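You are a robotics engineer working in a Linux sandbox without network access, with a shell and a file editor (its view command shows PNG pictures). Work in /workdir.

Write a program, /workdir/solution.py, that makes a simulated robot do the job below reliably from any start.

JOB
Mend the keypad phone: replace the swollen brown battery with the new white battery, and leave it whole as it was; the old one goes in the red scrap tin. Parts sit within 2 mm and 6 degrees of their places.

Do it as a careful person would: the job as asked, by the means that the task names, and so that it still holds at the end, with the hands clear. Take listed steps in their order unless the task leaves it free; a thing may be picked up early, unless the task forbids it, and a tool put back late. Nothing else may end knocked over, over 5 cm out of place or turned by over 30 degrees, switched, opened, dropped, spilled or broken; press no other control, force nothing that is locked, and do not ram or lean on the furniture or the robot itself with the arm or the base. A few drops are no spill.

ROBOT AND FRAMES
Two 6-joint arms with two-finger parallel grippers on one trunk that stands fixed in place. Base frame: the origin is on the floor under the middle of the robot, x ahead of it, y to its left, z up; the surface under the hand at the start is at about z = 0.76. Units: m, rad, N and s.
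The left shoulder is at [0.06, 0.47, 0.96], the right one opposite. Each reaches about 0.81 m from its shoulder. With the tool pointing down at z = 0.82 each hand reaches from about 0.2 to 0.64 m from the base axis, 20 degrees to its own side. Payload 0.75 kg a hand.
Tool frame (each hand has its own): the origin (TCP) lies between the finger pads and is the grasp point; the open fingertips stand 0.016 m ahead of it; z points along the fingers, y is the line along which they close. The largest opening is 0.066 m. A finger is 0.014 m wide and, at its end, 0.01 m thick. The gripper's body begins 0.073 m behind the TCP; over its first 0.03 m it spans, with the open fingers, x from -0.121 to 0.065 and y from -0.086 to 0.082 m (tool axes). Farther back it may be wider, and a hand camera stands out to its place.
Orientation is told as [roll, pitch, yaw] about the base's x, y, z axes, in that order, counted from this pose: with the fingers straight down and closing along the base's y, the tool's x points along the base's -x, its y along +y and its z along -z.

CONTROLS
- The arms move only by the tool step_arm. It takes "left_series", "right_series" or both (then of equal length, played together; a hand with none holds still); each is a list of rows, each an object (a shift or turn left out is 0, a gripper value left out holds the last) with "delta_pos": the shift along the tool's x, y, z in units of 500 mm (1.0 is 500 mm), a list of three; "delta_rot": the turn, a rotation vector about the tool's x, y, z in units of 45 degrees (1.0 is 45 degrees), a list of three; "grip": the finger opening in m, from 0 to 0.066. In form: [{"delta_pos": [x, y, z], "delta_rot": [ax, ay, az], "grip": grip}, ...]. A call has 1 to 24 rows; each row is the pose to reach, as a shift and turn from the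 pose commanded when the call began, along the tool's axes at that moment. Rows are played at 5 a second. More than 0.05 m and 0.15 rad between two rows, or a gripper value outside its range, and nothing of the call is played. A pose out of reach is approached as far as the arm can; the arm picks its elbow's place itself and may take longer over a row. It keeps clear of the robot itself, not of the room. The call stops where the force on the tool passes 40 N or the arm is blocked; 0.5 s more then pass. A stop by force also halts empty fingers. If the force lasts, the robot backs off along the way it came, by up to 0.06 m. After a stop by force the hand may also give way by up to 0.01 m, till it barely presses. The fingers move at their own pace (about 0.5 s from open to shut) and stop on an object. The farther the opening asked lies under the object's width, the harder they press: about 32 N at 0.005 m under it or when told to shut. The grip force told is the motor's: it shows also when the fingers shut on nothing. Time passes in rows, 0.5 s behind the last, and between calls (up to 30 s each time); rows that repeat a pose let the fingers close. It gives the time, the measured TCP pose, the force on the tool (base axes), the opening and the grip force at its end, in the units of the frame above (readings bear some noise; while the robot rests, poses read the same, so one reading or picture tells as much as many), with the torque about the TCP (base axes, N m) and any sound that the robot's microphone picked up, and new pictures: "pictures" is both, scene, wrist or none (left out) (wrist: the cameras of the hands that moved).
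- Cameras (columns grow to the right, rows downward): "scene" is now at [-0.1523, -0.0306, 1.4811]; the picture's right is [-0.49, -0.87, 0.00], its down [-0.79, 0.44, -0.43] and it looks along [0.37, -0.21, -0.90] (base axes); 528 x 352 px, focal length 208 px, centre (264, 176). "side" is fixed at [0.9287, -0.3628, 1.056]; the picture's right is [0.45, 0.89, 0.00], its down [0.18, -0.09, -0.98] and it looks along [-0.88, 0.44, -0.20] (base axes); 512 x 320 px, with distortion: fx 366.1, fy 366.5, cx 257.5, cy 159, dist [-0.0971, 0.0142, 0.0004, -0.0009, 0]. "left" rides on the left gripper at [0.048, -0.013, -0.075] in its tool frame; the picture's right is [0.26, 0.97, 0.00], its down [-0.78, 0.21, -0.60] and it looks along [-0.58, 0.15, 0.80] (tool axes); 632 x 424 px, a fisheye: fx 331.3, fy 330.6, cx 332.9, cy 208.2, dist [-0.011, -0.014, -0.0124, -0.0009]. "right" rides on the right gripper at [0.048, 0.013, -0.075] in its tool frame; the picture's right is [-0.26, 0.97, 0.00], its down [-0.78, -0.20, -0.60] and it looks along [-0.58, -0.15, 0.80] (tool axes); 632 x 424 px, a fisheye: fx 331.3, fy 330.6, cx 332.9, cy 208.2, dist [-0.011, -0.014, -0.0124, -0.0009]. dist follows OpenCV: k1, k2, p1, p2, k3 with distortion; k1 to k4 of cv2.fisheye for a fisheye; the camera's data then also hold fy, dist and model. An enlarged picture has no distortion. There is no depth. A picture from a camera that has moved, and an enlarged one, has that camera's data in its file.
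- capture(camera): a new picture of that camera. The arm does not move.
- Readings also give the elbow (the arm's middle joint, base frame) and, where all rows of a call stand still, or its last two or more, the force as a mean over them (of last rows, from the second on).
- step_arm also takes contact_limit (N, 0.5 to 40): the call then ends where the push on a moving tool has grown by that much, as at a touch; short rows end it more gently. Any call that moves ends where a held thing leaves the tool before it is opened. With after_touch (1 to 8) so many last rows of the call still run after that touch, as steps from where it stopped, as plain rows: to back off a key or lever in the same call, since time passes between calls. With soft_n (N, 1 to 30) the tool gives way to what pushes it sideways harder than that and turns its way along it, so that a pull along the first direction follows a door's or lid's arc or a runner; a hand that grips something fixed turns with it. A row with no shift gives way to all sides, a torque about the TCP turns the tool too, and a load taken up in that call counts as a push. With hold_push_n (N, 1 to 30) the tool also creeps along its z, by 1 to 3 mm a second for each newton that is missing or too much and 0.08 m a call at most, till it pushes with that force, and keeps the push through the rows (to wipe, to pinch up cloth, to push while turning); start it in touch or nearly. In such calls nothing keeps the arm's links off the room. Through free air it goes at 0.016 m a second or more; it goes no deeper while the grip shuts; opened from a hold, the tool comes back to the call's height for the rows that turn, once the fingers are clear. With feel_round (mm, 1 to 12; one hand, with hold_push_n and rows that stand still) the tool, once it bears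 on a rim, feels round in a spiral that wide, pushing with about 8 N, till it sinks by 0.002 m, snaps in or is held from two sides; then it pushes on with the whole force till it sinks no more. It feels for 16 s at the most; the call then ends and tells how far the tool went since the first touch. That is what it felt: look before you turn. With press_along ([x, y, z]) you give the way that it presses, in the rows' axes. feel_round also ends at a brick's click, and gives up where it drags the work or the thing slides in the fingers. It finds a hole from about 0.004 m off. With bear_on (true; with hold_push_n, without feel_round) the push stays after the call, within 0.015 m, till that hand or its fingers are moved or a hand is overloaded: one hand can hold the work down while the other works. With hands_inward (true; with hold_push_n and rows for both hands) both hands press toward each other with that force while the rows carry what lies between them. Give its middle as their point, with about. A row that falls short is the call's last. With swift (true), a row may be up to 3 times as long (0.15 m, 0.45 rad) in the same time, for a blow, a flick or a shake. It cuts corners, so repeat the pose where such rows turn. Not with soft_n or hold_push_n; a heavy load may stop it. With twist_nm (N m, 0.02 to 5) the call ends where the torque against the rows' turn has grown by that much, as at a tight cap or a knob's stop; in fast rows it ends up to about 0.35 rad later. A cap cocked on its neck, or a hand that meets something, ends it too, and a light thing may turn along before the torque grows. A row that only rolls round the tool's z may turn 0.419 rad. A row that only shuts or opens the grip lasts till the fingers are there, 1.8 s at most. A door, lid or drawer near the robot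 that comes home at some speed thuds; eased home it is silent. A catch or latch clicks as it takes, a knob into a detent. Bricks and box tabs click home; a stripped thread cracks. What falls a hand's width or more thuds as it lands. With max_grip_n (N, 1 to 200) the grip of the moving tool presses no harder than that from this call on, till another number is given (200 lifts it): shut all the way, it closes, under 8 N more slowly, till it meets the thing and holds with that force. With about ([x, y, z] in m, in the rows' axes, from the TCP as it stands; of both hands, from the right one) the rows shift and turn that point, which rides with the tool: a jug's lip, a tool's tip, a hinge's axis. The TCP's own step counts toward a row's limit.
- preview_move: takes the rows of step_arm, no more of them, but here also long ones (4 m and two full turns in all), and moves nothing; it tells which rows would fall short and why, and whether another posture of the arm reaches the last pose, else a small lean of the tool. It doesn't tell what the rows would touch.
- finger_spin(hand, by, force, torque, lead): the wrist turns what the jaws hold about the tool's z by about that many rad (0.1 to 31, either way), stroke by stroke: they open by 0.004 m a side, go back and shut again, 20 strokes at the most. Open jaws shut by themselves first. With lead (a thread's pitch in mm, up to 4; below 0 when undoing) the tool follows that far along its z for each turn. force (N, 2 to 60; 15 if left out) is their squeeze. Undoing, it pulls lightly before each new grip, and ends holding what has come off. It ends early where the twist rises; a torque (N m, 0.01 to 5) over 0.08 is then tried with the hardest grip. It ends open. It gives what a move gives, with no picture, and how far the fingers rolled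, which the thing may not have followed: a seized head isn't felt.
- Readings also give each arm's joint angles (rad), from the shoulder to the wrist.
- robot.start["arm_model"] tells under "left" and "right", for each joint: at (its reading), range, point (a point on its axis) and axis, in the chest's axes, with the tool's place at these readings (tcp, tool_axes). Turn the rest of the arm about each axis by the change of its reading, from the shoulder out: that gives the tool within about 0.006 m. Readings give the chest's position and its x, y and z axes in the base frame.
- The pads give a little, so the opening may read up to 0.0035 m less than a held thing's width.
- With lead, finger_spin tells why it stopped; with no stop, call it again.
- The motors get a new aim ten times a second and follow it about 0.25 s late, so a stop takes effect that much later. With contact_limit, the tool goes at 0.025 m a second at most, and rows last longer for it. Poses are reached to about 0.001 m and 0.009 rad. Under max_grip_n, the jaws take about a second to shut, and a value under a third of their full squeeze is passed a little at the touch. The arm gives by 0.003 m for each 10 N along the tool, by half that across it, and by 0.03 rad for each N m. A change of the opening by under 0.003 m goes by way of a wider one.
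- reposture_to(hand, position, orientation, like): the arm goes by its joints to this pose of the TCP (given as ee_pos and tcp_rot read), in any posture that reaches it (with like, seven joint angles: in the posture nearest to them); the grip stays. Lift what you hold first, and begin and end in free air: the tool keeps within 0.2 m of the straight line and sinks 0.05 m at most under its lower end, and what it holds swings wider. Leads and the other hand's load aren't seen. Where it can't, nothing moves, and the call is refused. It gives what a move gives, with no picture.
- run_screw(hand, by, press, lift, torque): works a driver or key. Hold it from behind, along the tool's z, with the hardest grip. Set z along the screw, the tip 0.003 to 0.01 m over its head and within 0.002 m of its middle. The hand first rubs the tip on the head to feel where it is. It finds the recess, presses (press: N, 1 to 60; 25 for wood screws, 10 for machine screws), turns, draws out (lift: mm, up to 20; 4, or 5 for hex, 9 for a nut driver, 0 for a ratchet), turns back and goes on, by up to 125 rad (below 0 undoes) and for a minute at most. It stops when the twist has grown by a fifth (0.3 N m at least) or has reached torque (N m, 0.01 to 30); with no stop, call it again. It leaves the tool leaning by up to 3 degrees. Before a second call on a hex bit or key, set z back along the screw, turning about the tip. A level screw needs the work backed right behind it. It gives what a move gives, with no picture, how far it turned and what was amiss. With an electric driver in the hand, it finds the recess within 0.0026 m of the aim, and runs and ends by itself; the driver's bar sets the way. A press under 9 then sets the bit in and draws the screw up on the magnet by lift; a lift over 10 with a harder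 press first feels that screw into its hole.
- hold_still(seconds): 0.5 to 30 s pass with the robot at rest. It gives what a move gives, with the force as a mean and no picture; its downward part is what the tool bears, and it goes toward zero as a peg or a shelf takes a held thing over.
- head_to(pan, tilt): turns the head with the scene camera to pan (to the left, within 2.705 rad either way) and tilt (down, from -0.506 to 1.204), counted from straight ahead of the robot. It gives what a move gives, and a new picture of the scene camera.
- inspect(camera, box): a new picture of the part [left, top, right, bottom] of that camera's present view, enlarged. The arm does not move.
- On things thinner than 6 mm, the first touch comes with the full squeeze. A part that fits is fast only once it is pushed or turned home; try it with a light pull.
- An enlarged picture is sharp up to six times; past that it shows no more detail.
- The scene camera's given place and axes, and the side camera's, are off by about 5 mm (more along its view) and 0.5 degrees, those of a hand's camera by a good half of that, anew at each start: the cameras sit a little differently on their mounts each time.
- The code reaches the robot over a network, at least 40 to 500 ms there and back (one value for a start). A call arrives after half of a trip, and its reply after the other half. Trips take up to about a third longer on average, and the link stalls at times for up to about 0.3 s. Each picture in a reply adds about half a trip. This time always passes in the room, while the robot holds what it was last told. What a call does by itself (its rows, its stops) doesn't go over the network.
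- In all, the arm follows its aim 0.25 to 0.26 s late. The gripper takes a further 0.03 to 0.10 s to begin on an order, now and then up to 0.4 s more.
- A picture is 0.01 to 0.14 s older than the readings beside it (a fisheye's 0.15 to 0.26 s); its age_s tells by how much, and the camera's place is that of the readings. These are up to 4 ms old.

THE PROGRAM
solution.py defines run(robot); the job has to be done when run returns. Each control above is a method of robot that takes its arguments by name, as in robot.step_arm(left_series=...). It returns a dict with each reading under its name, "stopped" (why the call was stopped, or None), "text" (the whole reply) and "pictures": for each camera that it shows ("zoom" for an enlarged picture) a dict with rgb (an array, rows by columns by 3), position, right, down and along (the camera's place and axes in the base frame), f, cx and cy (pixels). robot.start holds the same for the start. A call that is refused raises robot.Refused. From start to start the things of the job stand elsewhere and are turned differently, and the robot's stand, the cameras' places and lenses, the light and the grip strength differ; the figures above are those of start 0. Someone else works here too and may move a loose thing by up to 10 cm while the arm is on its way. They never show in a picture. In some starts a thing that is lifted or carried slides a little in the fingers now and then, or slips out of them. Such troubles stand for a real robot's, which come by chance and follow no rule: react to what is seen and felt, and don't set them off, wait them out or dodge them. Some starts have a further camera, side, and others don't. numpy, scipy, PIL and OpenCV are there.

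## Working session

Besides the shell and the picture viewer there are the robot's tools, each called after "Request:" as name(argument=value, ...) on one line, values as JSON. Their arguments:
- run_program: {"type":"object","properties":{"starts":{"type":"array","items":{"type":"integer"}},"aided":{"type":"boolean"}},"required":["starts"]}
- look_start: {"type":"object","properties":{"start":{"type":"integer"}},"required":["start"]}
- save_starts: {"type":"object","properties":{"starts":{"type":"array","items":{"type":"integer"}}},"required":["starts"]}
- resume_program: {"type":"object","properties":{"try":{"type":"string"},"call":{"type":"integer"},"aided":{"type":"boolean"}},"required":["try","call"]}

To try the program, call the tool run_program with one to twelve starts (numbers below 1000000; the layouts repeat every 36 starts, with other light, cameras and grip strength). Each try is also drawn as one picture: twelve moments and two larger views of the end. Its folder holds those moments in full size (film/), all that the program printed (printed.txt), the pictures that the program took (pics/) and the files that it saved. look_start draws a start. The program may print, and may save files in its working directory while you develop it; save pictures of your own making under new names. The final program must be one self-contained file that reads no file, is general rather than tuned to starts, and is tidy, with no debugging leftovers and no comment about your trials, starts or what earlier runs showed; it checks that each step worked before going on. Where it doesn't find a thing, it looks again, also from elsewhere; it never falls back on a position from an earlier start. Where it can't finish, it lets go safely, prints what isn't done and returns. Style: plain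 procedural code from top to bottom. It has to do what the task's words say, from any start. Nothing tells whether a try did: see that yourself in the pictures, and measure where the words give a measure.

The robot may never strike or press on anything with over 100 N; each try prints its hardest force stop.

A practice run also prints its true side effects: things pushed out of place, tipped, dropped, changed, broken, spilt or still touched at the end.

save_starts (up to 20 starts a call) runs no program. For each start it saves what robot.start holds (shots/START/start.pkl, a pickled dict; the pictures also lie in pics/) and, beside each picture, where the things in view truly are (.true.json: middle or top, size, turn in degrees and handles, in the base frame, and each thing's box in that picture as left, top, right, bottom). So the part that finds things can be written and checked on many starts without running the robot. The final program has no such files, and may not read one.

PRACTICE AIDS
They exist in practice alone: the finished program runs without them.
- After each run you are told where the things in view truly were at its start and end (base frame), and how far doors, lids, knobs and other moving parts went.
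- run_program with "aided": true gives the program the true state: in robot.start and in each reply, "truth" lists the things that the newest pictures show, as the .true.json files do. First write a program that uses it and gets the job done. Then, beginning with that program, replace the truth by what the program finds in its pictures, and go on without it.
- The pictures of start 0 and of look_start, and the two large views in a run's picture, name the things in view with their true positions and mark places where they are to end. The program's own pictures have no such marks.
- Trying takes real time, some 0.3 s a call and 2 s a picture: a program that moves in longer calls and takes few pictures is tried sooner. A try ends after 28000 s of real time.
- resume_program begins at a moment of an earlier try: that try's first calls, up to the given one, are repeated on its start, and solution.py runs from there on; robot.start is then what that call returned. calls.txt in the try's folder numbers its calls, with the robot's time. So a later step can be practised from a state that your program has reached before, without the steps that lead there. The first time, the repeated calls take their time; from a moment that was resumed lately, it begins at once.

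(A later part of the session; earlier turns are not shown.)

View /workdir/pics/m0.png

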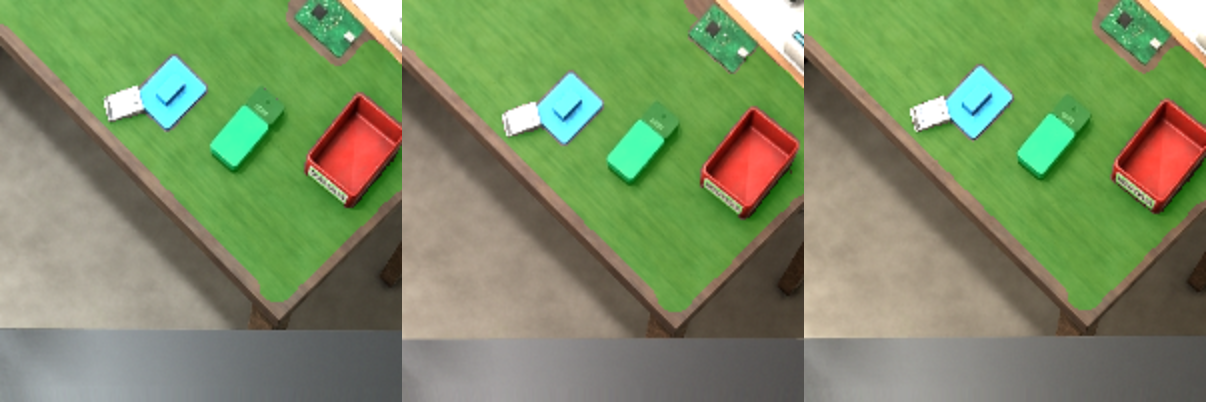

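View /workdir/pics/m.png

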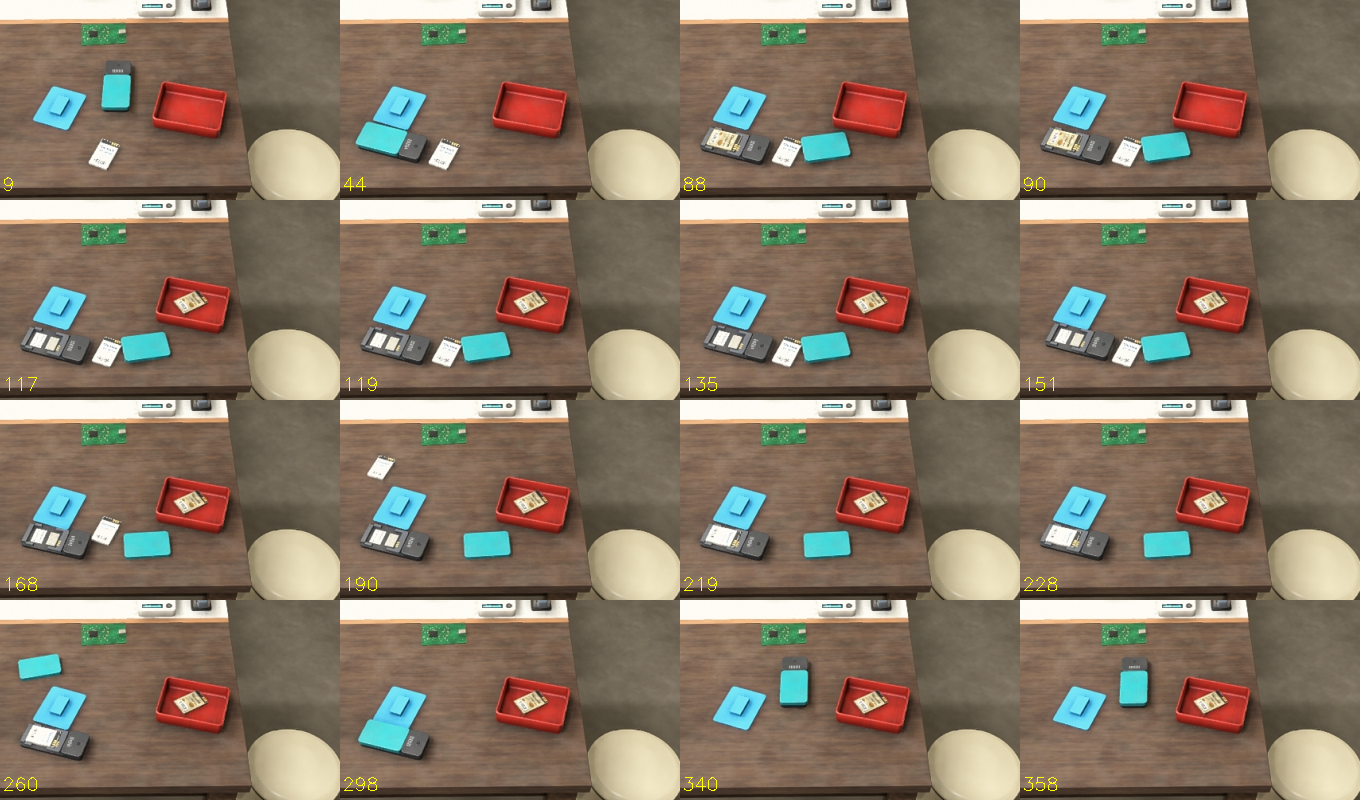

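```bash
cd /workdir; wc -l a_*.py final.py; cat a_plan.py
```

```text
   240 a_arm.py
   396 a_do.py
   152 a_find.py
   269 a_plan.py
   304 a_see.py
   164 a_things.py
  1507 final.py
  3032 total


# ---------------------------------------------------------------- room and reach

def hand_balls(T, opening):
    """The hand at a pose, or at each of many, as balls (x, y, z, radius), the fingers' fourteen first."""
    y = opening / 2
    finger = [(0, y + 0.003, 0.009, 0.007), (0.003, y + 0.006, 0, 0.009), (0.002, y + 0.011, -0.014, 0.015)]
    finger += [(x, y + 0.016, z, 0.016) for x in (-0.014, 0.015) for z in (-0.034, -0.052)]
    body = [(0, y, -0.085, 0.023) for y in np.linspace(-0.064, 0.064, 7)]
    body += [(-0.028, 0, -0.092, 0.02), (0.025, 0, -0.092, 0.02)]
    for y in (-0.013, 0.013):
        body += [(0.048, y, -0.082, 0.015), (-0.103, y, -0.111, 0.021), (-0.08, y, -0.121, 0.021),
                 (-0.055, y, -0.122, 0.021)]
    wrist = [(-0.008, 0, -0.115, 0.04), (-0.008, 0, -0.15, 0.04), (0, 0, -0.195, 0.038)]
    B = np.vstack([finger, np.multiply(finger, [1, -1, 1, 1]), body, wrist])
    return np.insert(apply(T, B[:, :3]), 3, B[:, 3], axis=-1)


def arm_balls(hand, T, opening):
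    elbow, wrist = forward(hand, joints_for(hand, T))[2][2:4]
    return np.vstack([hand_balls(T, opening), np.linspace([*elbow, 0.036], [*wrist, 0.036], 7)])


def clearance(A, B):
    return (np.linalg.norm(A[:, None, :3] - B[:, :3], axis=2) - A[:, None, 3] - B[:, 3]).min()


def lack(value, ample, least):
    """A cost: zero for an ample value, rising to one at the least that will do, and unfit below that."""
    short = np.maximum(0, (ample - value) / (ample - least))
    return short ** 2 + UNFIT * (short > 1)


def strain(hand, T, opening):
    """How ill a pose, or each of many, suits the arm: by its joints and its room to the table, tin and trunk."""
    q, B = joints_for(hand, T), hand_balls(T, opening)
    P, radius = B[..., :3], B[..., 3]
    in_tin = apply(inv(PLACES['tin']), P)
    outside = np.abs(in_tin[..., :2]) - TIN['box'][1:3] + 0.0015
    to_wall = np.linalg.norm(np.maximum(outside, 0), axis=-1) + np.minimum(outside.max(-1), 0)
    to_trunk = np.linalg.norm(np.maximum(P[..., ::2] - [0.17, 0.83], 0), axis=-1)
    return (lack(q[..., 2], 1.2, 0.55) + lack(q[..., 4], 0.6, 0.3) + lack(leeway(hand, q), 0.3, 0.1)
            + lack((P[..., 2] - radius)[..., 14:].min(-1) - TABLE, 0.055, 0.035)
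            + lack((np.hypot(to_wall, np.maximum(in_tin[..., 2], 0)) - radius).min(-1), 0.012, -0.012)
            + lack((to_trunk - radius).min(-1), 0.04, 0.005))


def hold_strain(hand, thing, T, hold):
    opening = span(thing, hold) + SLACK
    return np.maximum(strain(hand, T @ hold, opening), strain(hand, raised(T @ hold, HOVER), opening))


def carry_strain(hand, thing, T, goals, hold):
    """The strain at each goal and on the level way there from T, on which no joint may go the long way round."""
    way = [level(heading(T) + u * swing(T, goals), T[:3, 3] + u * (goals[..., :3, 3] - T[:3, 3]))
           for u in np.linspace(0, 1, 4)]
    way = raised(np.array(way), 0.04) @ hold
    stride = np.abs(np.diff(joints_for(hand, way), axis=0)).max((0, -1))
    midway = strain(hand, way[1:3], span(thing, hold)).max(0)
    return np.maximum(hold_strain(hand, thing, goals, hold), midway) + lack(-stride, -0.5, -2)


def failures(hand, hold):
    """The cost of trying once more what has gone wrong."""
    return 0.05 * len(hand['failed']) + 0.12 * sum(near(hold, other, 0.012, 0.2) for other in hand['failed']) ** 2


def cells(P):
    """Where points lie in the bench's overhead picture."""
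    return np.clip(np.round((P[..., :2] - BENCH[:2, 3] + 0.3) / 0.003), 0, 200).astype(np.int32)


def at(chart, P):
    """What a chart of the bench holds at these points."""
    c = cells(P)
    return chart[c[..., 1], c[..., 0]]


def off_table(view, depth):
    """A chart of the floor around the browner table, as it shows at this depth. It takes in the legs and a margin."""
    C, shown = overhead(view, raised(BENCH, -depth), 0.3, 0.003)
    grey = cv2.blur(C[..., 1], (3, 3)) > np.percentile(C[shown & bare(C), 1], 20) + 0.033
    regions = cv2.connectedComponents(np.pad(grey | ~shown, 1, constant_values=True).astype(np.uint8))[1]
    floor = (regions == regions[0, 0])[1:-1, 1:-1].astype(np.uint8)
    disc = cv2.getStructuringElement(cv2.MORPH_ELLIPSE, (25, 25))
    return cv2.distanceTransform(1 - cv2.morphologyEx(floor, cv2.MORPH_CLOSE, disc), cv2.DIST_L2, 3) < 3


def room_on_bench(view, thing, T, margin, is_free):
    """A chart of the distance to the nearest thing or edge. The place of a thing at T counts as free or as taken."""
    free = bare(overhead(view, BENCH, 0.3, 0.003)[0]).astype(np.uint8)
    if T is not None:
        cv2.fillConvexPoly(free, cv2.convexHull(cells(apply(T, corners(thing, margin)))), int(is_free))
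    free[off_table(view, 0) | off_table(view, THICKNESS)] = 0
    return cv2.distanceTransform(free, cv2.DIST_L2, 3) * 0.003


def free_spots(view, thing, T):
    """Poses for a thing that now lies at T, on bare table within reach and with room for the fingers, with costs."""
    if thing['name'] == 'phone':
        room = room_on_bench(view, thing, T, 0.012, True)
    else:
        room = room_on_bench(view, WHOLE, PLACES.get('home'), 0.004, False)
    grid = np.meshgrid(np.arange(0.275, 0.56, 0.015), np.arange(-0.21, 0.22, 0.015), YAWS)
    x, y, yaw = (v.ravel() for v in grid)
    spots = level(heading(T) + yaw, np.c_[x, y, 0 * x + TABLE + thing['box'][3]])
    fingers = [[thing['grips'][0], side * (thing['box'][2] + 0.012), 0] for side in (-1, 1)]
    cost = lack(at(room, apply(spots, np.vstack([footprint(thing), fingers]))).min(1), 0.03, 0.008)
    cost += lack(-x, -0.44, -0.58) + 2 * np.hypot(x - T[0, 3], y - T[1, 3]) + 0.1 * (1 - np.cos(yaw))
    best = np.argsort(cost)[:4000]
    return spots[best], cost[best]


# ---------------------------------------------------------------- plans

def tips_at(p, R):
    """The tool's pose with the fingertips at p, turned by R from straight down."""
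    return frame(p, R @ DOWN) @ frame(-TIP)


def touching(p, R):
    """Likewise, with the lowest corner of the shut fingertips at p."""
    return tips_at(p, R) @ frame(np.tanh(10 * (R @ DOWN)[2]) * [0.007, 0.005, 0])


def leaning(p, ways):
    """Such poses that lean more or less toward each of these ways."""
    return np.array([touching(p, turn(lean * np.array([-np.sin(way), np.cos(way), 0])) @ turn([0, 0, way + yaw]))
                     for way in ways for lean in np.radians([12, 24, 36]) for yaw in np.radians([-45, 0, 45])])


def holds(thing):
    """The ways to hold a thing by its sides, as the tool's poses in its frame, each after its cost."""
    ways = []
    for k, x in enumerate(thing['grips']):
        for flip in (0, np.pi):
            for pitch in (-0.6, -0.45, -0.3, -0.15, 0, 0.15, 0.3, 0.45):
                cost = 2 * k + pitch ** 2
                if flip:
                    cost += 0.15
                elif thing is COVER:
                    cost += lack(pitch, 0.1, -0.2)  # the camera has to see the phone's head past the cover
                tips = [x, 0, 0.007 * abs(np.sin(pitch)) - thing['depth']]
                ways.append((cost, tips_at(tips, turn([0, 0, flip]) @ turn([0, pitch, 0]))))
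    return ways


def ways_to_hold(thing, poses):
    """The hands and holds that suit a thing at one of these poses, the best first, each after its cost."""
    ways = [(cost + failures(hand, hold) + hold_strain(hand, thing, poses, hold).min(), hand, hold)
            for hand in HANDS.values() for cost, hold in holds(thing)]
    return sorted((way for way in ways if way[0] < UNFIT), key=lambda way: way[0])


def best_way(thing, T):
    ways = ways_to_hold(thing, T)
    if not ways:
        raise Setback('no hand reaches there')
    return ways[0][1:]


def ways_to_take(view, thing, T, anywhere):
    """The ways to hold a thing at T, by the fingers' room beside its middle or, if anywhere will do, near its ends."""
    C = overhead(view, raised(BENCH, T[2, 3] - TABLE), 0.3, 0.003)[0]
    on_rest = cv2.blur((hues(C) == BLUISH) * 1.0, (3, 3)) > 0.1
    rest = spy(view, REST, on_table(REST, T), 0.1)[1]

    def crowding(P):
        on_block = (np.abs(apply(inv(rest), P)[:, :2]) < BLOCK).all(1)
        return np.where(at(on_rest, P), 2 * on_block, at(~bare(C), P)).mean()

    length = thing['box'][1] - thing['box'][0]
    sites = [(0, np.eye(4))]
    if anywhere:
        sites += [(0.6, frame([u * length, 0, 0])) for u in (-0.3, 0.3)]
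    if anywhere and length + SLACK < WIDE:
        sites.append((0.6, level(np.pi / 2)))
    ways = []
    for extra, site in sites:
        finger = np.array([[thing['grips'][0] + x, span(thing, site) / 2 + y, 0]
                           for x in (-0.006, 0, 0.006) for y in (0.008, 0.012, 0.016)])
        extra += 2.5 * max(crowding(apply(T @ site, finger * [1, side, 1])) for side in (-1, 1))
        ways += [(cost + extra + failures(hand, site @ hold) - failures(hand, hold), hand, site @ hold)
                 for cost, hand, hold in ways_to_hold(thing, T @ site)]
    return sorted(ways, key=lambda way: way[0])


def plan_opening(phones, costs):
    """The cost, the best of these poses of the phone, a hand and hold for its cover, a hand and pose for its head."""
    leans = leaning(ON_HEAD, np.radians(np.arange(-90, 91, 15)))
    pinning = {name: np.array([0.5 * strain(hand, phones @ lean, 0) + failures(hand, lean) for lean in leans])
               for name, hand in HANDS.items()}
    plans = [(UNFIT,)]
    for cost, hold in holds(COVER):
        swept = np.vstack([hand_balls(raised(hold, u * HOVER), span(COVER, hold) + SLACK) for u in (0, 0.5, 1)])
        crowding = lack(np.array([clearance(swept, hand_balls(lean, 0)) for lean in leans]), 0.035, 0.015)
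        for worker, holder in ((HANDS['left'], HANDS['right']), (HANDS['right'], HANDS['left'])):
            working = costs + cost + failures(worker, hold) + hold_strain(worker, COVER, phones, hold)
            total = working + pinning[holder['name']] + crowding[:, None]
            j, k = np.unravel_index(total.argmin(), total.shape)
            worker_balls = arm_balls(worker, raised(phones[k] @ hold, 0.02), WIDE)
            if clearance(worker_balls, arm_balls(holder, phones[k] @ leans[j], 0)) > 0.012:
                plans.append((total.min(), phones[k], worker, hold, holder, leans[j]))
    return min(plans, key=lambda plan: plan[0])


def plan_shift(view, phone):
    """The cost, and a hand, hold and spot to move the phone to where both hands can work on it."""
    spots, costs = free_spots(view, WHOLE, phone)
    plans = [(UNFIT,)]
    for cost, hand, hold in ways_to_hold(WHOLE, phone)[:3]:
        moving = costs + 0.5 * (cost + carry_strain(hand, WHOLE, phone, spots, hold))
        easy = np.argsort(moving + 4 * np.abs(spots[:, 1, 3]))[:400]
        total, *plan = plan_opening(spots[easy], moving[easy])
        if plan:
            plans.append((total, hand, hold, plan[0]))
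    return min(plans, key=lambda plan: plan[0])


def plan_stop(view, thing, T, ways, goals):
    """The cost, and a hand, hold and free spot to lay a thing down so that it can be taken from there to a goal."""
    spots, costs = free_spots(view, thing, T)
    onward = np.full(len(spots), 5.0)
    for cost, hand, hold in ways_to_hold(thing, goals)[:4]:
        goal = goals[hold_strain(hand, thing, goals, hold).argmin()]
        onward = np.minimum(onward, cost + carry_strain(hand, thing, goal, spots, hold))
    plans = [(UNFIT / 2, None, None, None)]
    for cost, hand, hold in ways[:6]:
        total = cost + costs + onward + 0.5 * carry_strain(hand, thing, T, spots, hold)
        plans.append((total.min(), hand, hold, spots[total.argmin()]))
    return min(plans, key=lambda plan: plan[0])


def plan_carry(view, thing, T, goals, direct=True):
    """A hand and hold to take a thing, a spot to lay it down, and its goal: None where it must stop at the spot."""
    by_spot, *stop = plan_stop(view, thing, T, ways_to_take(view, thing, T, thing['loose']), goals)
    ways = ways_to_take(view, thing, T, False) if direct else []
    costs = np.array([cost + carry_strain(hand, thing, T, goals, hold) for cost, hand, hold in ways])
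    log('   plan', thing['name'], 'stop', by_spot, *[stop[0]['name'], hd(stop[1]), mm(stop[2])[[0, 1, 5]]] if stop[0] else [], *[f"direct {costs.min():.2f} {w[1]['name']} {hd(w[2])}" for w in ways[costs.min(1).argmin():][:1]] if ways else [])  #D
    if ways and costs.min() < by_spot + 0.4:
        j, k = np.unravel_index(costs.argmin(), costs.shape)
        _, hand, hold = ways[j]
        spot = plan_stop(view, thing, goals[k], [ways[j]], goals)[3]
        return hand, hold, T if spot is None else spot, goals[k]
    if not stop[0]:
        if thing['loose']:
            MISSED[:] = [thing, thing]
        raise Setback(f"the {thing['name']} is out of reach")
    return *stop, None


def plan_drag(view, thing, T):
    """A hand, its pose on a thing, and a goal a little way over bare table at which the thing is easier to grip."""
    room = room_on_bench(view, thing, T, 0.004, True)
    shifts = 0.05 * level(YAWS)[:, :3, 0]
    goals = np.array([frame(shift) @ on_table(thing, T) for shift in shifts])
    swept = np.hstack([apply(goals, footprint(thing)) - u * shifts[:, None] for u in (0, 0.4)])
    costs = 10 * np.exp(-at(room, swept) / 0.008).mean(1) + 5 * np.linalg.norm(goals[:, :2, 3] - BENCH[:2, 3], axis=1)
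    costs += [min((way[0] for way in ways_to_hold(thing, goal)), default=4) for goal in goals]
    goal, leans, plans = goals[costs.argmin()], leaning([0, 0, 0], YAWS), []
    for hand in HANDS.values():
        costs = np.max([strain(hand, raised(T @ leans, HOVER), WIDE), *strain(hand, [[T], [goal]] @ leans, 0)], 0)
        costs += 2 * (1 + leans[:, 2, 2]) + [failures(hand, lean) for lean in leans]
        plans.append((costs.min(), hand, leans[costs.argmin()], goal))
    cost, *plan = min(plans, key=lambda plan: plan[0])
    if cost > UNFIT:
        raise Setback(f"no finger reaches the {thing['name']}")
    return plan
```

```bash
cd /workdir; cat a_do.py
```

```text
# ---------------------------------------------------------------- handling things

def tool_for(hand, T, place, height=0):
    """The tool's pose that puts the load, or the empty tool, at this height over a place given in the frame T."""
    return T @ raised(place, height) @ inv(hand['held'])


def come_over(robot, hand, thing, T, hold, place=np.eye(4), grip=WIDE):
    """Brings the empty hand over a place on a thing, and gives the thing's pose as that hand sees it."""
    hand['hold'] = hold
    move(robot, hand, raised(T @ place @ hold, HOVER), 0.035, grip)
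    find_camera(robot, hand)
    found = look(robot, hand, thing, T, rough=True)
    hand['offset'] = frame(np.clip(found[:3, 3] - T[:3, 3], [-0.02, -0.02, -0.008], [0.02, 0.02, 0.008]))
    return found


def close_in(robot, hand, thing, T, place, stages, grip=None):
    """Lowers the hand toward a place on a thing, and looks again after each stage: a height, or several in a row."""
    for heights in stages:
        goals = np.array([tool_for(hand, T, place, height) for height in np.atleast_1d(heights)])
        if leeway(hand, joints_for(hand, goals)).min() < 0:
            raise Setback(f"the {thing['name']} is too far off for the {hand['name']} arm")
        move(robot, hand, goals, 0.006, grip, learn=True)
        if not near(hand['pose'], goals[-1], 0.013):
            raise Setback(f"the {hand['name']} hand is held up over the {thing['name']}")
        T = look(robot, hand, thing, T)
        log('   close', hand['name'], heights, gap(tool_for(hand, T, place, np.atleast_1d(heights)[-1]) @ frame(TIP), hand['pose'] @ frame(TIP)) * [1000, 1000, 1000, 57, 57, 57])  #D
    return T


def take(robot, hand, thing, spot, base, T, place=np.eye(4)):
    """Grips a thing that has this place on a base at T, or is that base. Gives up where the fingers are blocked."""
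    hold, short = hand['hold'], 0
    for stages in [[0.028, 0.014, 0]] + [[(0.016, 0)]] * 5:
        T = close_in(robot, hand, base, T, place @ hold, stages, span(thing, hold) + SLACK)
        miss = gap(T @ place @ hold @ frame(TIP), hand['pose'] @ frame(TIP))
        short = short + miss[2] if miss[2] > 0.0011 else 0
        if (abs(miss[2]) < 0.0011 and np.hypot(*miss[:2]) < 0.0025) or short > 0.0075:
            break
    if abs(miss[2]) > min(0.0045, thing['depth'] - 0.0018):
        raise Setback(f"the fingers do not get down to the {thing['name']}")
    set_grip(robot, hand, span(thing, hold) - 0.012, max_grip_n=thing['squeeze'])
    if not has_hold(hand, thing):
        raise Setback(f"the fingers missed the {thing['name']}")
    hand.update(load=thing, held=inv(hold), spot=spot)
    return T


def check_load(robot, hand):
    """Looks at what was lifted, and makes sure that the phone has not come along with its cover."""
    if hand['load'] is not COVER:
        peer(robot, hand)
        return
    pic = peer(robot, hand, apply(hand['pose'] @ hand['held'], corners(WHOLE)))
    if track(pic, head_edges, hand['pose'] @ hand['held'], (0.002, 0.02))[1] > 0.8:
        hand['spot'] = None
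        raise Setback('the phone hangs on its cover')


def lift(robot, hand):
    move(robot, hand, raised(hand['pose'], 0.02), 0.003)
    check_load(robot, hand)


def pick_up(robot, hand, thing, T, hold, spot):
    found = come_over(robot, hand, thing, T, hold)
    turned = frame(T[:3, 3], found[:3, :3])
    if abs(swing(T, found)) > 0.4 or (not near(T, found, 1, 0.15) and hold_strain(hand, thing, turned, hold) > UNFIT):
        raise Setback(f"the {thing['name']} lies otherwise than it seemed")
    if thing['loose']:
        MISSED.append(thing)
    take(robot, hand, thing, spot, thing, found)
    MISSED.clear()
    lift(robot, hand)


def height_over_table(hand, tool):
    """How high the load's lowest corner is with the tool at this pose."""
    return apply(tool @ hand['held'], corners(hand['load']))[:, 2].min() - TABLE - hand['offset'][2, 3]


def carry(robot, hand, goal):
    """Takes the load over its goal, low but clear of the phone and the tin."""
    ends = hand['pose'], goal @ hand['hold']
    way = apply(inv(hand['offset'] @ PLACES['tin']), np.linspace(*((end @ hand['held'])[:3, 3] for end in ends), 30))
    to_tin = np.linalg.norm(np.maximum(np.abs(way[:, :2]) - TIN['box'][1:3], 0), axis=1).min()
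    height = 0.042 if to_tin < np.linalg.norm(corners(hand['load']), axis=1).max() + 0.012 else 0.028
    move(robot, hand, [raised(end, height - height_over_table(hand, end)) for end in ends], 0.02)


def release(robot, hand):
    thing = hand['load']
    PLACES[thing['name']] = hand['pose'] @ hand['held']
    hand.update(load=None, held=np.eye(4))
    set_grip(robot, hand, span(thing, hand['hold']) + SLACK)


def lower(robot, hand):
    """Lowers the load till the soft arm is held up by what bears it, eases off and lets go."""
    landed = raised(hand['pose'], -height_over_table(hand, hand['pose']))
    try:
        for depth in (0.008, 0.014, 0.02):
            move(robot, hand, raised(landed, -depth), 0.004)
            log('   lag', depth, 1000 * (hand['pose'][2, 3] - landed[2, 3] + depth), LOG[-1][2][hand['name'] + '_contact_force'])  #D
            if hand['pose'][2, 3] - landed[2, 3] + depth > 0.006:
                break
        move(robot, hand, hand['pose'])
    finally:
        release(robot, hand)


def lay_down(robot, hand):
    """Lays the load on its spot or, if the way there has failed before, where it is."""
    spot, hand['spot'] = hand['spot'], None
    if spot is not None:
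        carry(robot, hand, hand['offset'] @ spot)
    lower(robot, hand)


def clear_hands(robot):
    """Lays down what a hand still holds, and parks both, an empty one first."""
    for hand in sorted(HANDS.values(), key=lambda hand: hand['load'] is not None):
        if hand['load'] and has_hold(hand, hand['load']):
            lay_down(robot, hand)
        elif hand['load']:
            release(robot, hand)
        park(robot, hand)


def put_aside(robot, view, thing, T, goal):
    """Lays a thing on a free spot from which it can be taken to its goal."""
    clear_hands(robot)
    hand, hold, spot, _ = plan_carry(view, thing, T, goal[None], direct=False)
    pick_up(robot, hand, thing, T, hold, spot)
    lay_down(robot, hand)


def touch(robot, hand, thing, T):
    """Sets the shut fingertips on the middle of a thing. Gives its pose, and the tool's in its frame."""
    tips = touching([0, 0, 0], hand['hold'][:3, :3] @ DOWN)
    set_grip(robot, hand, 0)
    T = close_in(robot, hand, thing, T, tips, [(0.04, 0.026), 0.013])
    move(robot, hand, T @ tips, 0.004)
    return T, tips


def drag(robot, view, thing):
    """Slides a part that the fingers cannot reach or get round to where they can."""
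    T = find_part(robot, view, thing)
    hand, hold, goal = plan_drag(view, thing, T)
    log('   plan drag', hand['name'], mm(hold @ frame(R=DOWN))[3:], mm(T), mm(goal))  #D
    found, tips = touch(robot, hand, thing, come_over(robot, hand, thing, T, hold))
    press(robot, hand, found @ tips, 8)
    press(robot, hand, hand['offset'] @ goal @ tips, 8, rows=16)
    PLACES[thing['name']] = goal


def seat(robot, hand, form, phone, place):
    """Lines the load up just over its place on the phone, sets it in and lets go. Each push allows for past drift."""
    carry(robot, hand, phone @ place)
    peer(robot, hand)
    pushes, drift = 0, np.zeros(3)
    for k in range(14):
        phone = close_in(robot, hand, form, phone, place, [(CLEAR + 0.014, CLEAR)])
        miss = gap(phone @ raised(place, CLEAR), hand['pose'] @ hand['held'])
        if np.hypot(*miss[:2]) < 0.0012 + 0.0002 * k and abs(miss[2]) < 0.002 and pushes < 6:
            allowance = np.clip(0.5 * drift, -0.003, 0.003)
            move(robot, hand, frame(-allowance) @ tool_for(hand, phone, place, -0.0015), 0.0025)
            phone = look(robot, hand, form, phone)
            log('   seated', mm(inv(phone @ place) @ hand['pose'] @ hand['held']))  #D
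            if 'snap' in HEARD[-1] or near(hand['pose'] @ hand['held'], phone @ place, 0.0025, 0.05):
                release(robot, hand)
                return
            pushes, drift = pushes + 1, drift + gap(phone @ place, hand['pose'] @ hand['held'])[:3]
    raise Setback(f"the {hand['load']['name']} does not go into its place")


def install(robot, view, thing, T, form, phone, place):
    """Takes a loose part to its place on the phone or, if it cannot go there at once, to a spot from which it can."""
    hand, hold, spot, goal = plan_carry(view, thing, T, (phone @ place)[None], direct=not lies_on(phone, thing, T))
    if goal is None:
        pick_up(robot, hand, thing, T, hold, spot)
        lay_down(robot, hand)
    else:
        # The part will hide some of the phone, so the empty hand sights it first.
        phone = come_over(robot, hand, form, phone, hold, place)
        pick_up(robot, hand, thing, T, hold, spot)
        seat(robot, hand, form, phone, place)


def sight(robot, thing, phone):
    """Brings the best placed hand over the phone. Gives it, and a thing's pose there as it is seen or else expected."""
    hand, hold = best_way(NEW, phone)
    try:
        return hand, come_over(robot, hand, thing, phone, hold)
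    except Setback:
        return hand, phone


def is_closed(robot, hand, phone, slack):
    return sits(robot, hand, phone, head_edges, cover_edges, np.eye(4), slack)


# ---------------------------------------------------------------- the job
# A step is called with a fresh view of the bench. It does the next piece of work, or tells that none is left.

def pull_cover(robot, view, T, worker, hold, holder, lean):
    """One hand holds the phone down by its head while the other pulls the cover off."""
    spot = plan_stop(view, COVER, T, [(0, worker, hold)], T[None])[3]
    log('   worker', worker['name'], hd(hold), 'holder', mm(lean @ frame(R=DOWN))[3:], 'spot', spot is not None and mm(spot)[[0, 1, 5]])  #D
    pinned = come_over(robot, holder, WHOLE, T, lean)
    pinned = close_in(robot, holder, WHOLE, pinned, lean, [0.028, 0.013], grip=0)
    move(robot, worker, raised(T @ hold, HOVER) @ frame([0, 0, -0.06]), 0.035)
    found = come_over(robot, worker, WHOLE, T, hold, grip=span(COVER, hold) + SLACK)
    found = take(robot, worker, COVER, spot, WHOLE, found)
    PLACES.setdefault('home', T)
    pinned = look(robot, holder, WHOLE, pinned)
    move(robot, holder, pinned @ lean, 0.003)
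    press(robot, holder, pinned @ lean, 20, rows=6)
    move(robot, worker, found @ frame([0, 0, 0.012]) @ hold, 0.0015)
    move(robot, worker, found @ frame([-0.012, 0, 0.022]) @ hold, 0.004)
    press(robot, holder, pinned @ lean, 0)
    park(robot, holder)
    check_load(robot, worker)
    lay_down(robot, worker)


def unlatch(robot, view, phone):
    """Pulls the cover off or, if that is much easier elsewhere, first moves the phone there."""
    cost, *plan = plan_opening(phone[None], 0)
    shifted, *shift = plan_shift(view, phone) if cost > 0.9 else (UNFIT,)
    log('   plan opening', cost, 'shift', shifted, *[mm(s)[[0, 1, 5]] for s in shift[2:]])  #D
    if shifted + 0.3 < cost:
        hand, hold, spot = shift
        pick_up(robot, hand, WHOLE, phone, hold, spot)
        PLACES.setdefault('home', phone)
        lay_down(robot, hand)
    elif plan:
        pull_cover(robot, view, *plan)
    else:
        raise Setback('the phone is out of reach')


def open_phone(robot, view):
    form, phone = find(robot, view, [WHOLE, WITH_OLD], 0.55)
    if form is WITH_OLD or 'cover' in PLACES or any(hand['failed'] for hand in HANDS.values()):
        PLACES.setdefault('cover', phone)
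        cover = find_part(robot, view, COVER)
        if form is WITH_OLD and not lies_on(phone, COVER, cover):
            return True
        if form is WITH_OLD or not is_closed(robot, *sight(robot, COVER, phone), 0.002):
            put_aside(robot, view, COVER, cover, phone)
            return False
        clear_hands(robot)
    unlatch(robot, view, phone)
    return False


def take_to_tin(robot, view, battery, T):
    """Takes the old battery to the tin or, if it cannot go there at once, to a spot from which it can."""
    tin = PLACES['tin']
    goals = np.vstack([tin @ level(YAWS, [x, 0, -0.0185]) for x in (-0.012, 0, 0.012)])
    hand, hold, spot, goal = plan_carry(view, battery, T, goals)
    if battery['loose'] or battery['name'] in PLACES:
        pick_up(robot, hand, battery, T, hold, spot)
    else:
        # Not yet touched, it is in its bay, and the phone's edges tell its place best.
        phone = come_over(robot, hand, WITH_OLD, T @ inv(BAY), hold, BAY)
        PLACES[battery['name']] = phone @ BAY
        take(robot, hand, battery, spot, WITH_OLD, phone, BAY)
        lift(robot, hand)
    if goal is None:
        lay_down(robot, hand)
    else:
        carry(robot, hand, hand['offset'] @ goal)
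        found = look(robot, hand, TIN, hand['offset'] @ tin, rough=True)
        move(robot, hand, tool_for(hand, found, inv(tin) @ goal, 0.025), 0.006)
        lower(robot, hand)


def scrap_loose_battery(robot, view):
    if is_scrapped(view):
        return True
    take_to_tin(robot, view, OLD, find_part(robot, view, OLD))
    return False


def scrap_old_battery(robot, view):
    form, phone = find(robot, view, [WITH_OLD, EMPTY], 0.65)
    if form is EMPTY:
        return scrap_loose_battery(robot, view)
    take_to_tin(robot, view, *find_in_bay(OLD, phone))
    return False


def fit_new_battery(robot, view):
    form, phone = find(robot, view, [EMPTY, WITH_NEW], 0.72)
    battery, in_bay = find_in_bay(NEW, phone)
    if form is WITH_NEW:
        hand, found = sight(robot, dict(WITH_NEW, edges=open_edges), phone)
        if sits(robot, hand, found, open_edges, face_edges, BAY, 0.0016):
            return True
        clear_hands(robot)
    T = find_part(robot, view, NEW)
    if form is WITH_NEW and near(T, in_bay, 0.02):
        put_aside(robot, view, battery, in_bay, phone @ BAY)
    else:
        install(robot, view, NEW, T, EMPTY, phone, BAY)
    return False


def press_cover(robot, hand, phone):
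    """Presses the cover home. Tells whether it has snapped in or, after the hardest press, is quite flush."""
    for force in (10, 17, 24):
        phone, tips = touch(robot, hand, WHOLE, phone)
        press(robot, hand, phone @ tips, force)
        log('   press', force, tip_in(hand, phone), LOG[-1][2][hand['name'] + '_contact_force'])  #D
        move(robot, hand, raised(phone @ tips, 0.025), 0.005)
        sounds = ' '.join(HEARD)
        if sounds.rfind('snap') > sounds.rfind('pop'):
            return is_closed(robot, hand, phone, 0.003)
    return is_closed(robot, hand, phone, 0.0015)


def put_phone_back(robot, view, phone):
    home = PLACES.get('home', phone)
    if near(phone, home, 0.025, 0.25):
        return True
    clear_hands(robot)
    hand, hold, spot, goal = plan_carry(view, WHOLE, phone, home[None])
    pick_up(robot, hand, WHOLE, phone, hold, spot if goal is None else goal)
    lay_down(robot, hand)
    return False


def close_phone(robot, view):
    form, phone = find(robot, view, [WITH_NEW, WHOLE], 0.55)
    cover = find_part(robot, view, COVER)
    if form is WITH_NEW:
        install(robot, view, COVER, cover, WITH_NEW, phone, frame([-0.0009, 0, 0]))  # just short of the head
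        return False
    hand, found = sight(robot, COVER, phone)
    if is_closed(robot, hand, found, 0.003) and press_cover(robot, hand, found):
        return put_phone_back(robot, view, phone)
    clear_hands(robot)
    put_aside(robot, view, COVER, find_part(robot, view, COVER), phone)
    return False


STEPS = [(open_phone, 'taking the cover off'),
         (scrap_old_battery, 'putting the old battery in the tin'),
         (fit_new_battery, 'fitting the new battery'),
         (close_phone, 'leaving the phone closed and in its place'),
         (scrap_loose_battery, 'making sure that the old battery is still in the tin')]


def carry_out(robot, step):
    """Works at a step till it is seen to be done, and tells whether it is."""
    for hand in HANDS.values():
        hand['failed'] = []
    MISSED.clear()
    SOUGHT.clear()
    for _ in range(24):
        log(step.__name__, 'call', len(LOG) - 1)  #D
        try:
            clear_hands(robot)
            view = survey(robot)
            if len(MISSED) > 1:
                drag(robot, view, MISSED.pop())
            elif step(robot, view):
                return True
        except (Setback, robot.Refused) as setback:
            log('SETBACK', setback)  #D
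            print(f'Setback: {setback}')
            for hand in HANDS.values():
                hand['bias'] = np.zeros(6)
                if not hand['parked']:
                    hand['failed'].append(hand['hold'])
    return False


def run(robot):
    set_up(robot)
    left = list(STEPS)
    while left and carry_out(robot, left[0][0]):
        left.pop(0)
    for _ in range(4):
        try:
            clear_hands(robot)
            break
        except (Setback, robot.Refused) as setback:
            print(f'Setback: {setback}')
    print('Not done: ' + ', '.join(words for _, words in left) if left else 'The phone is mended.')
```

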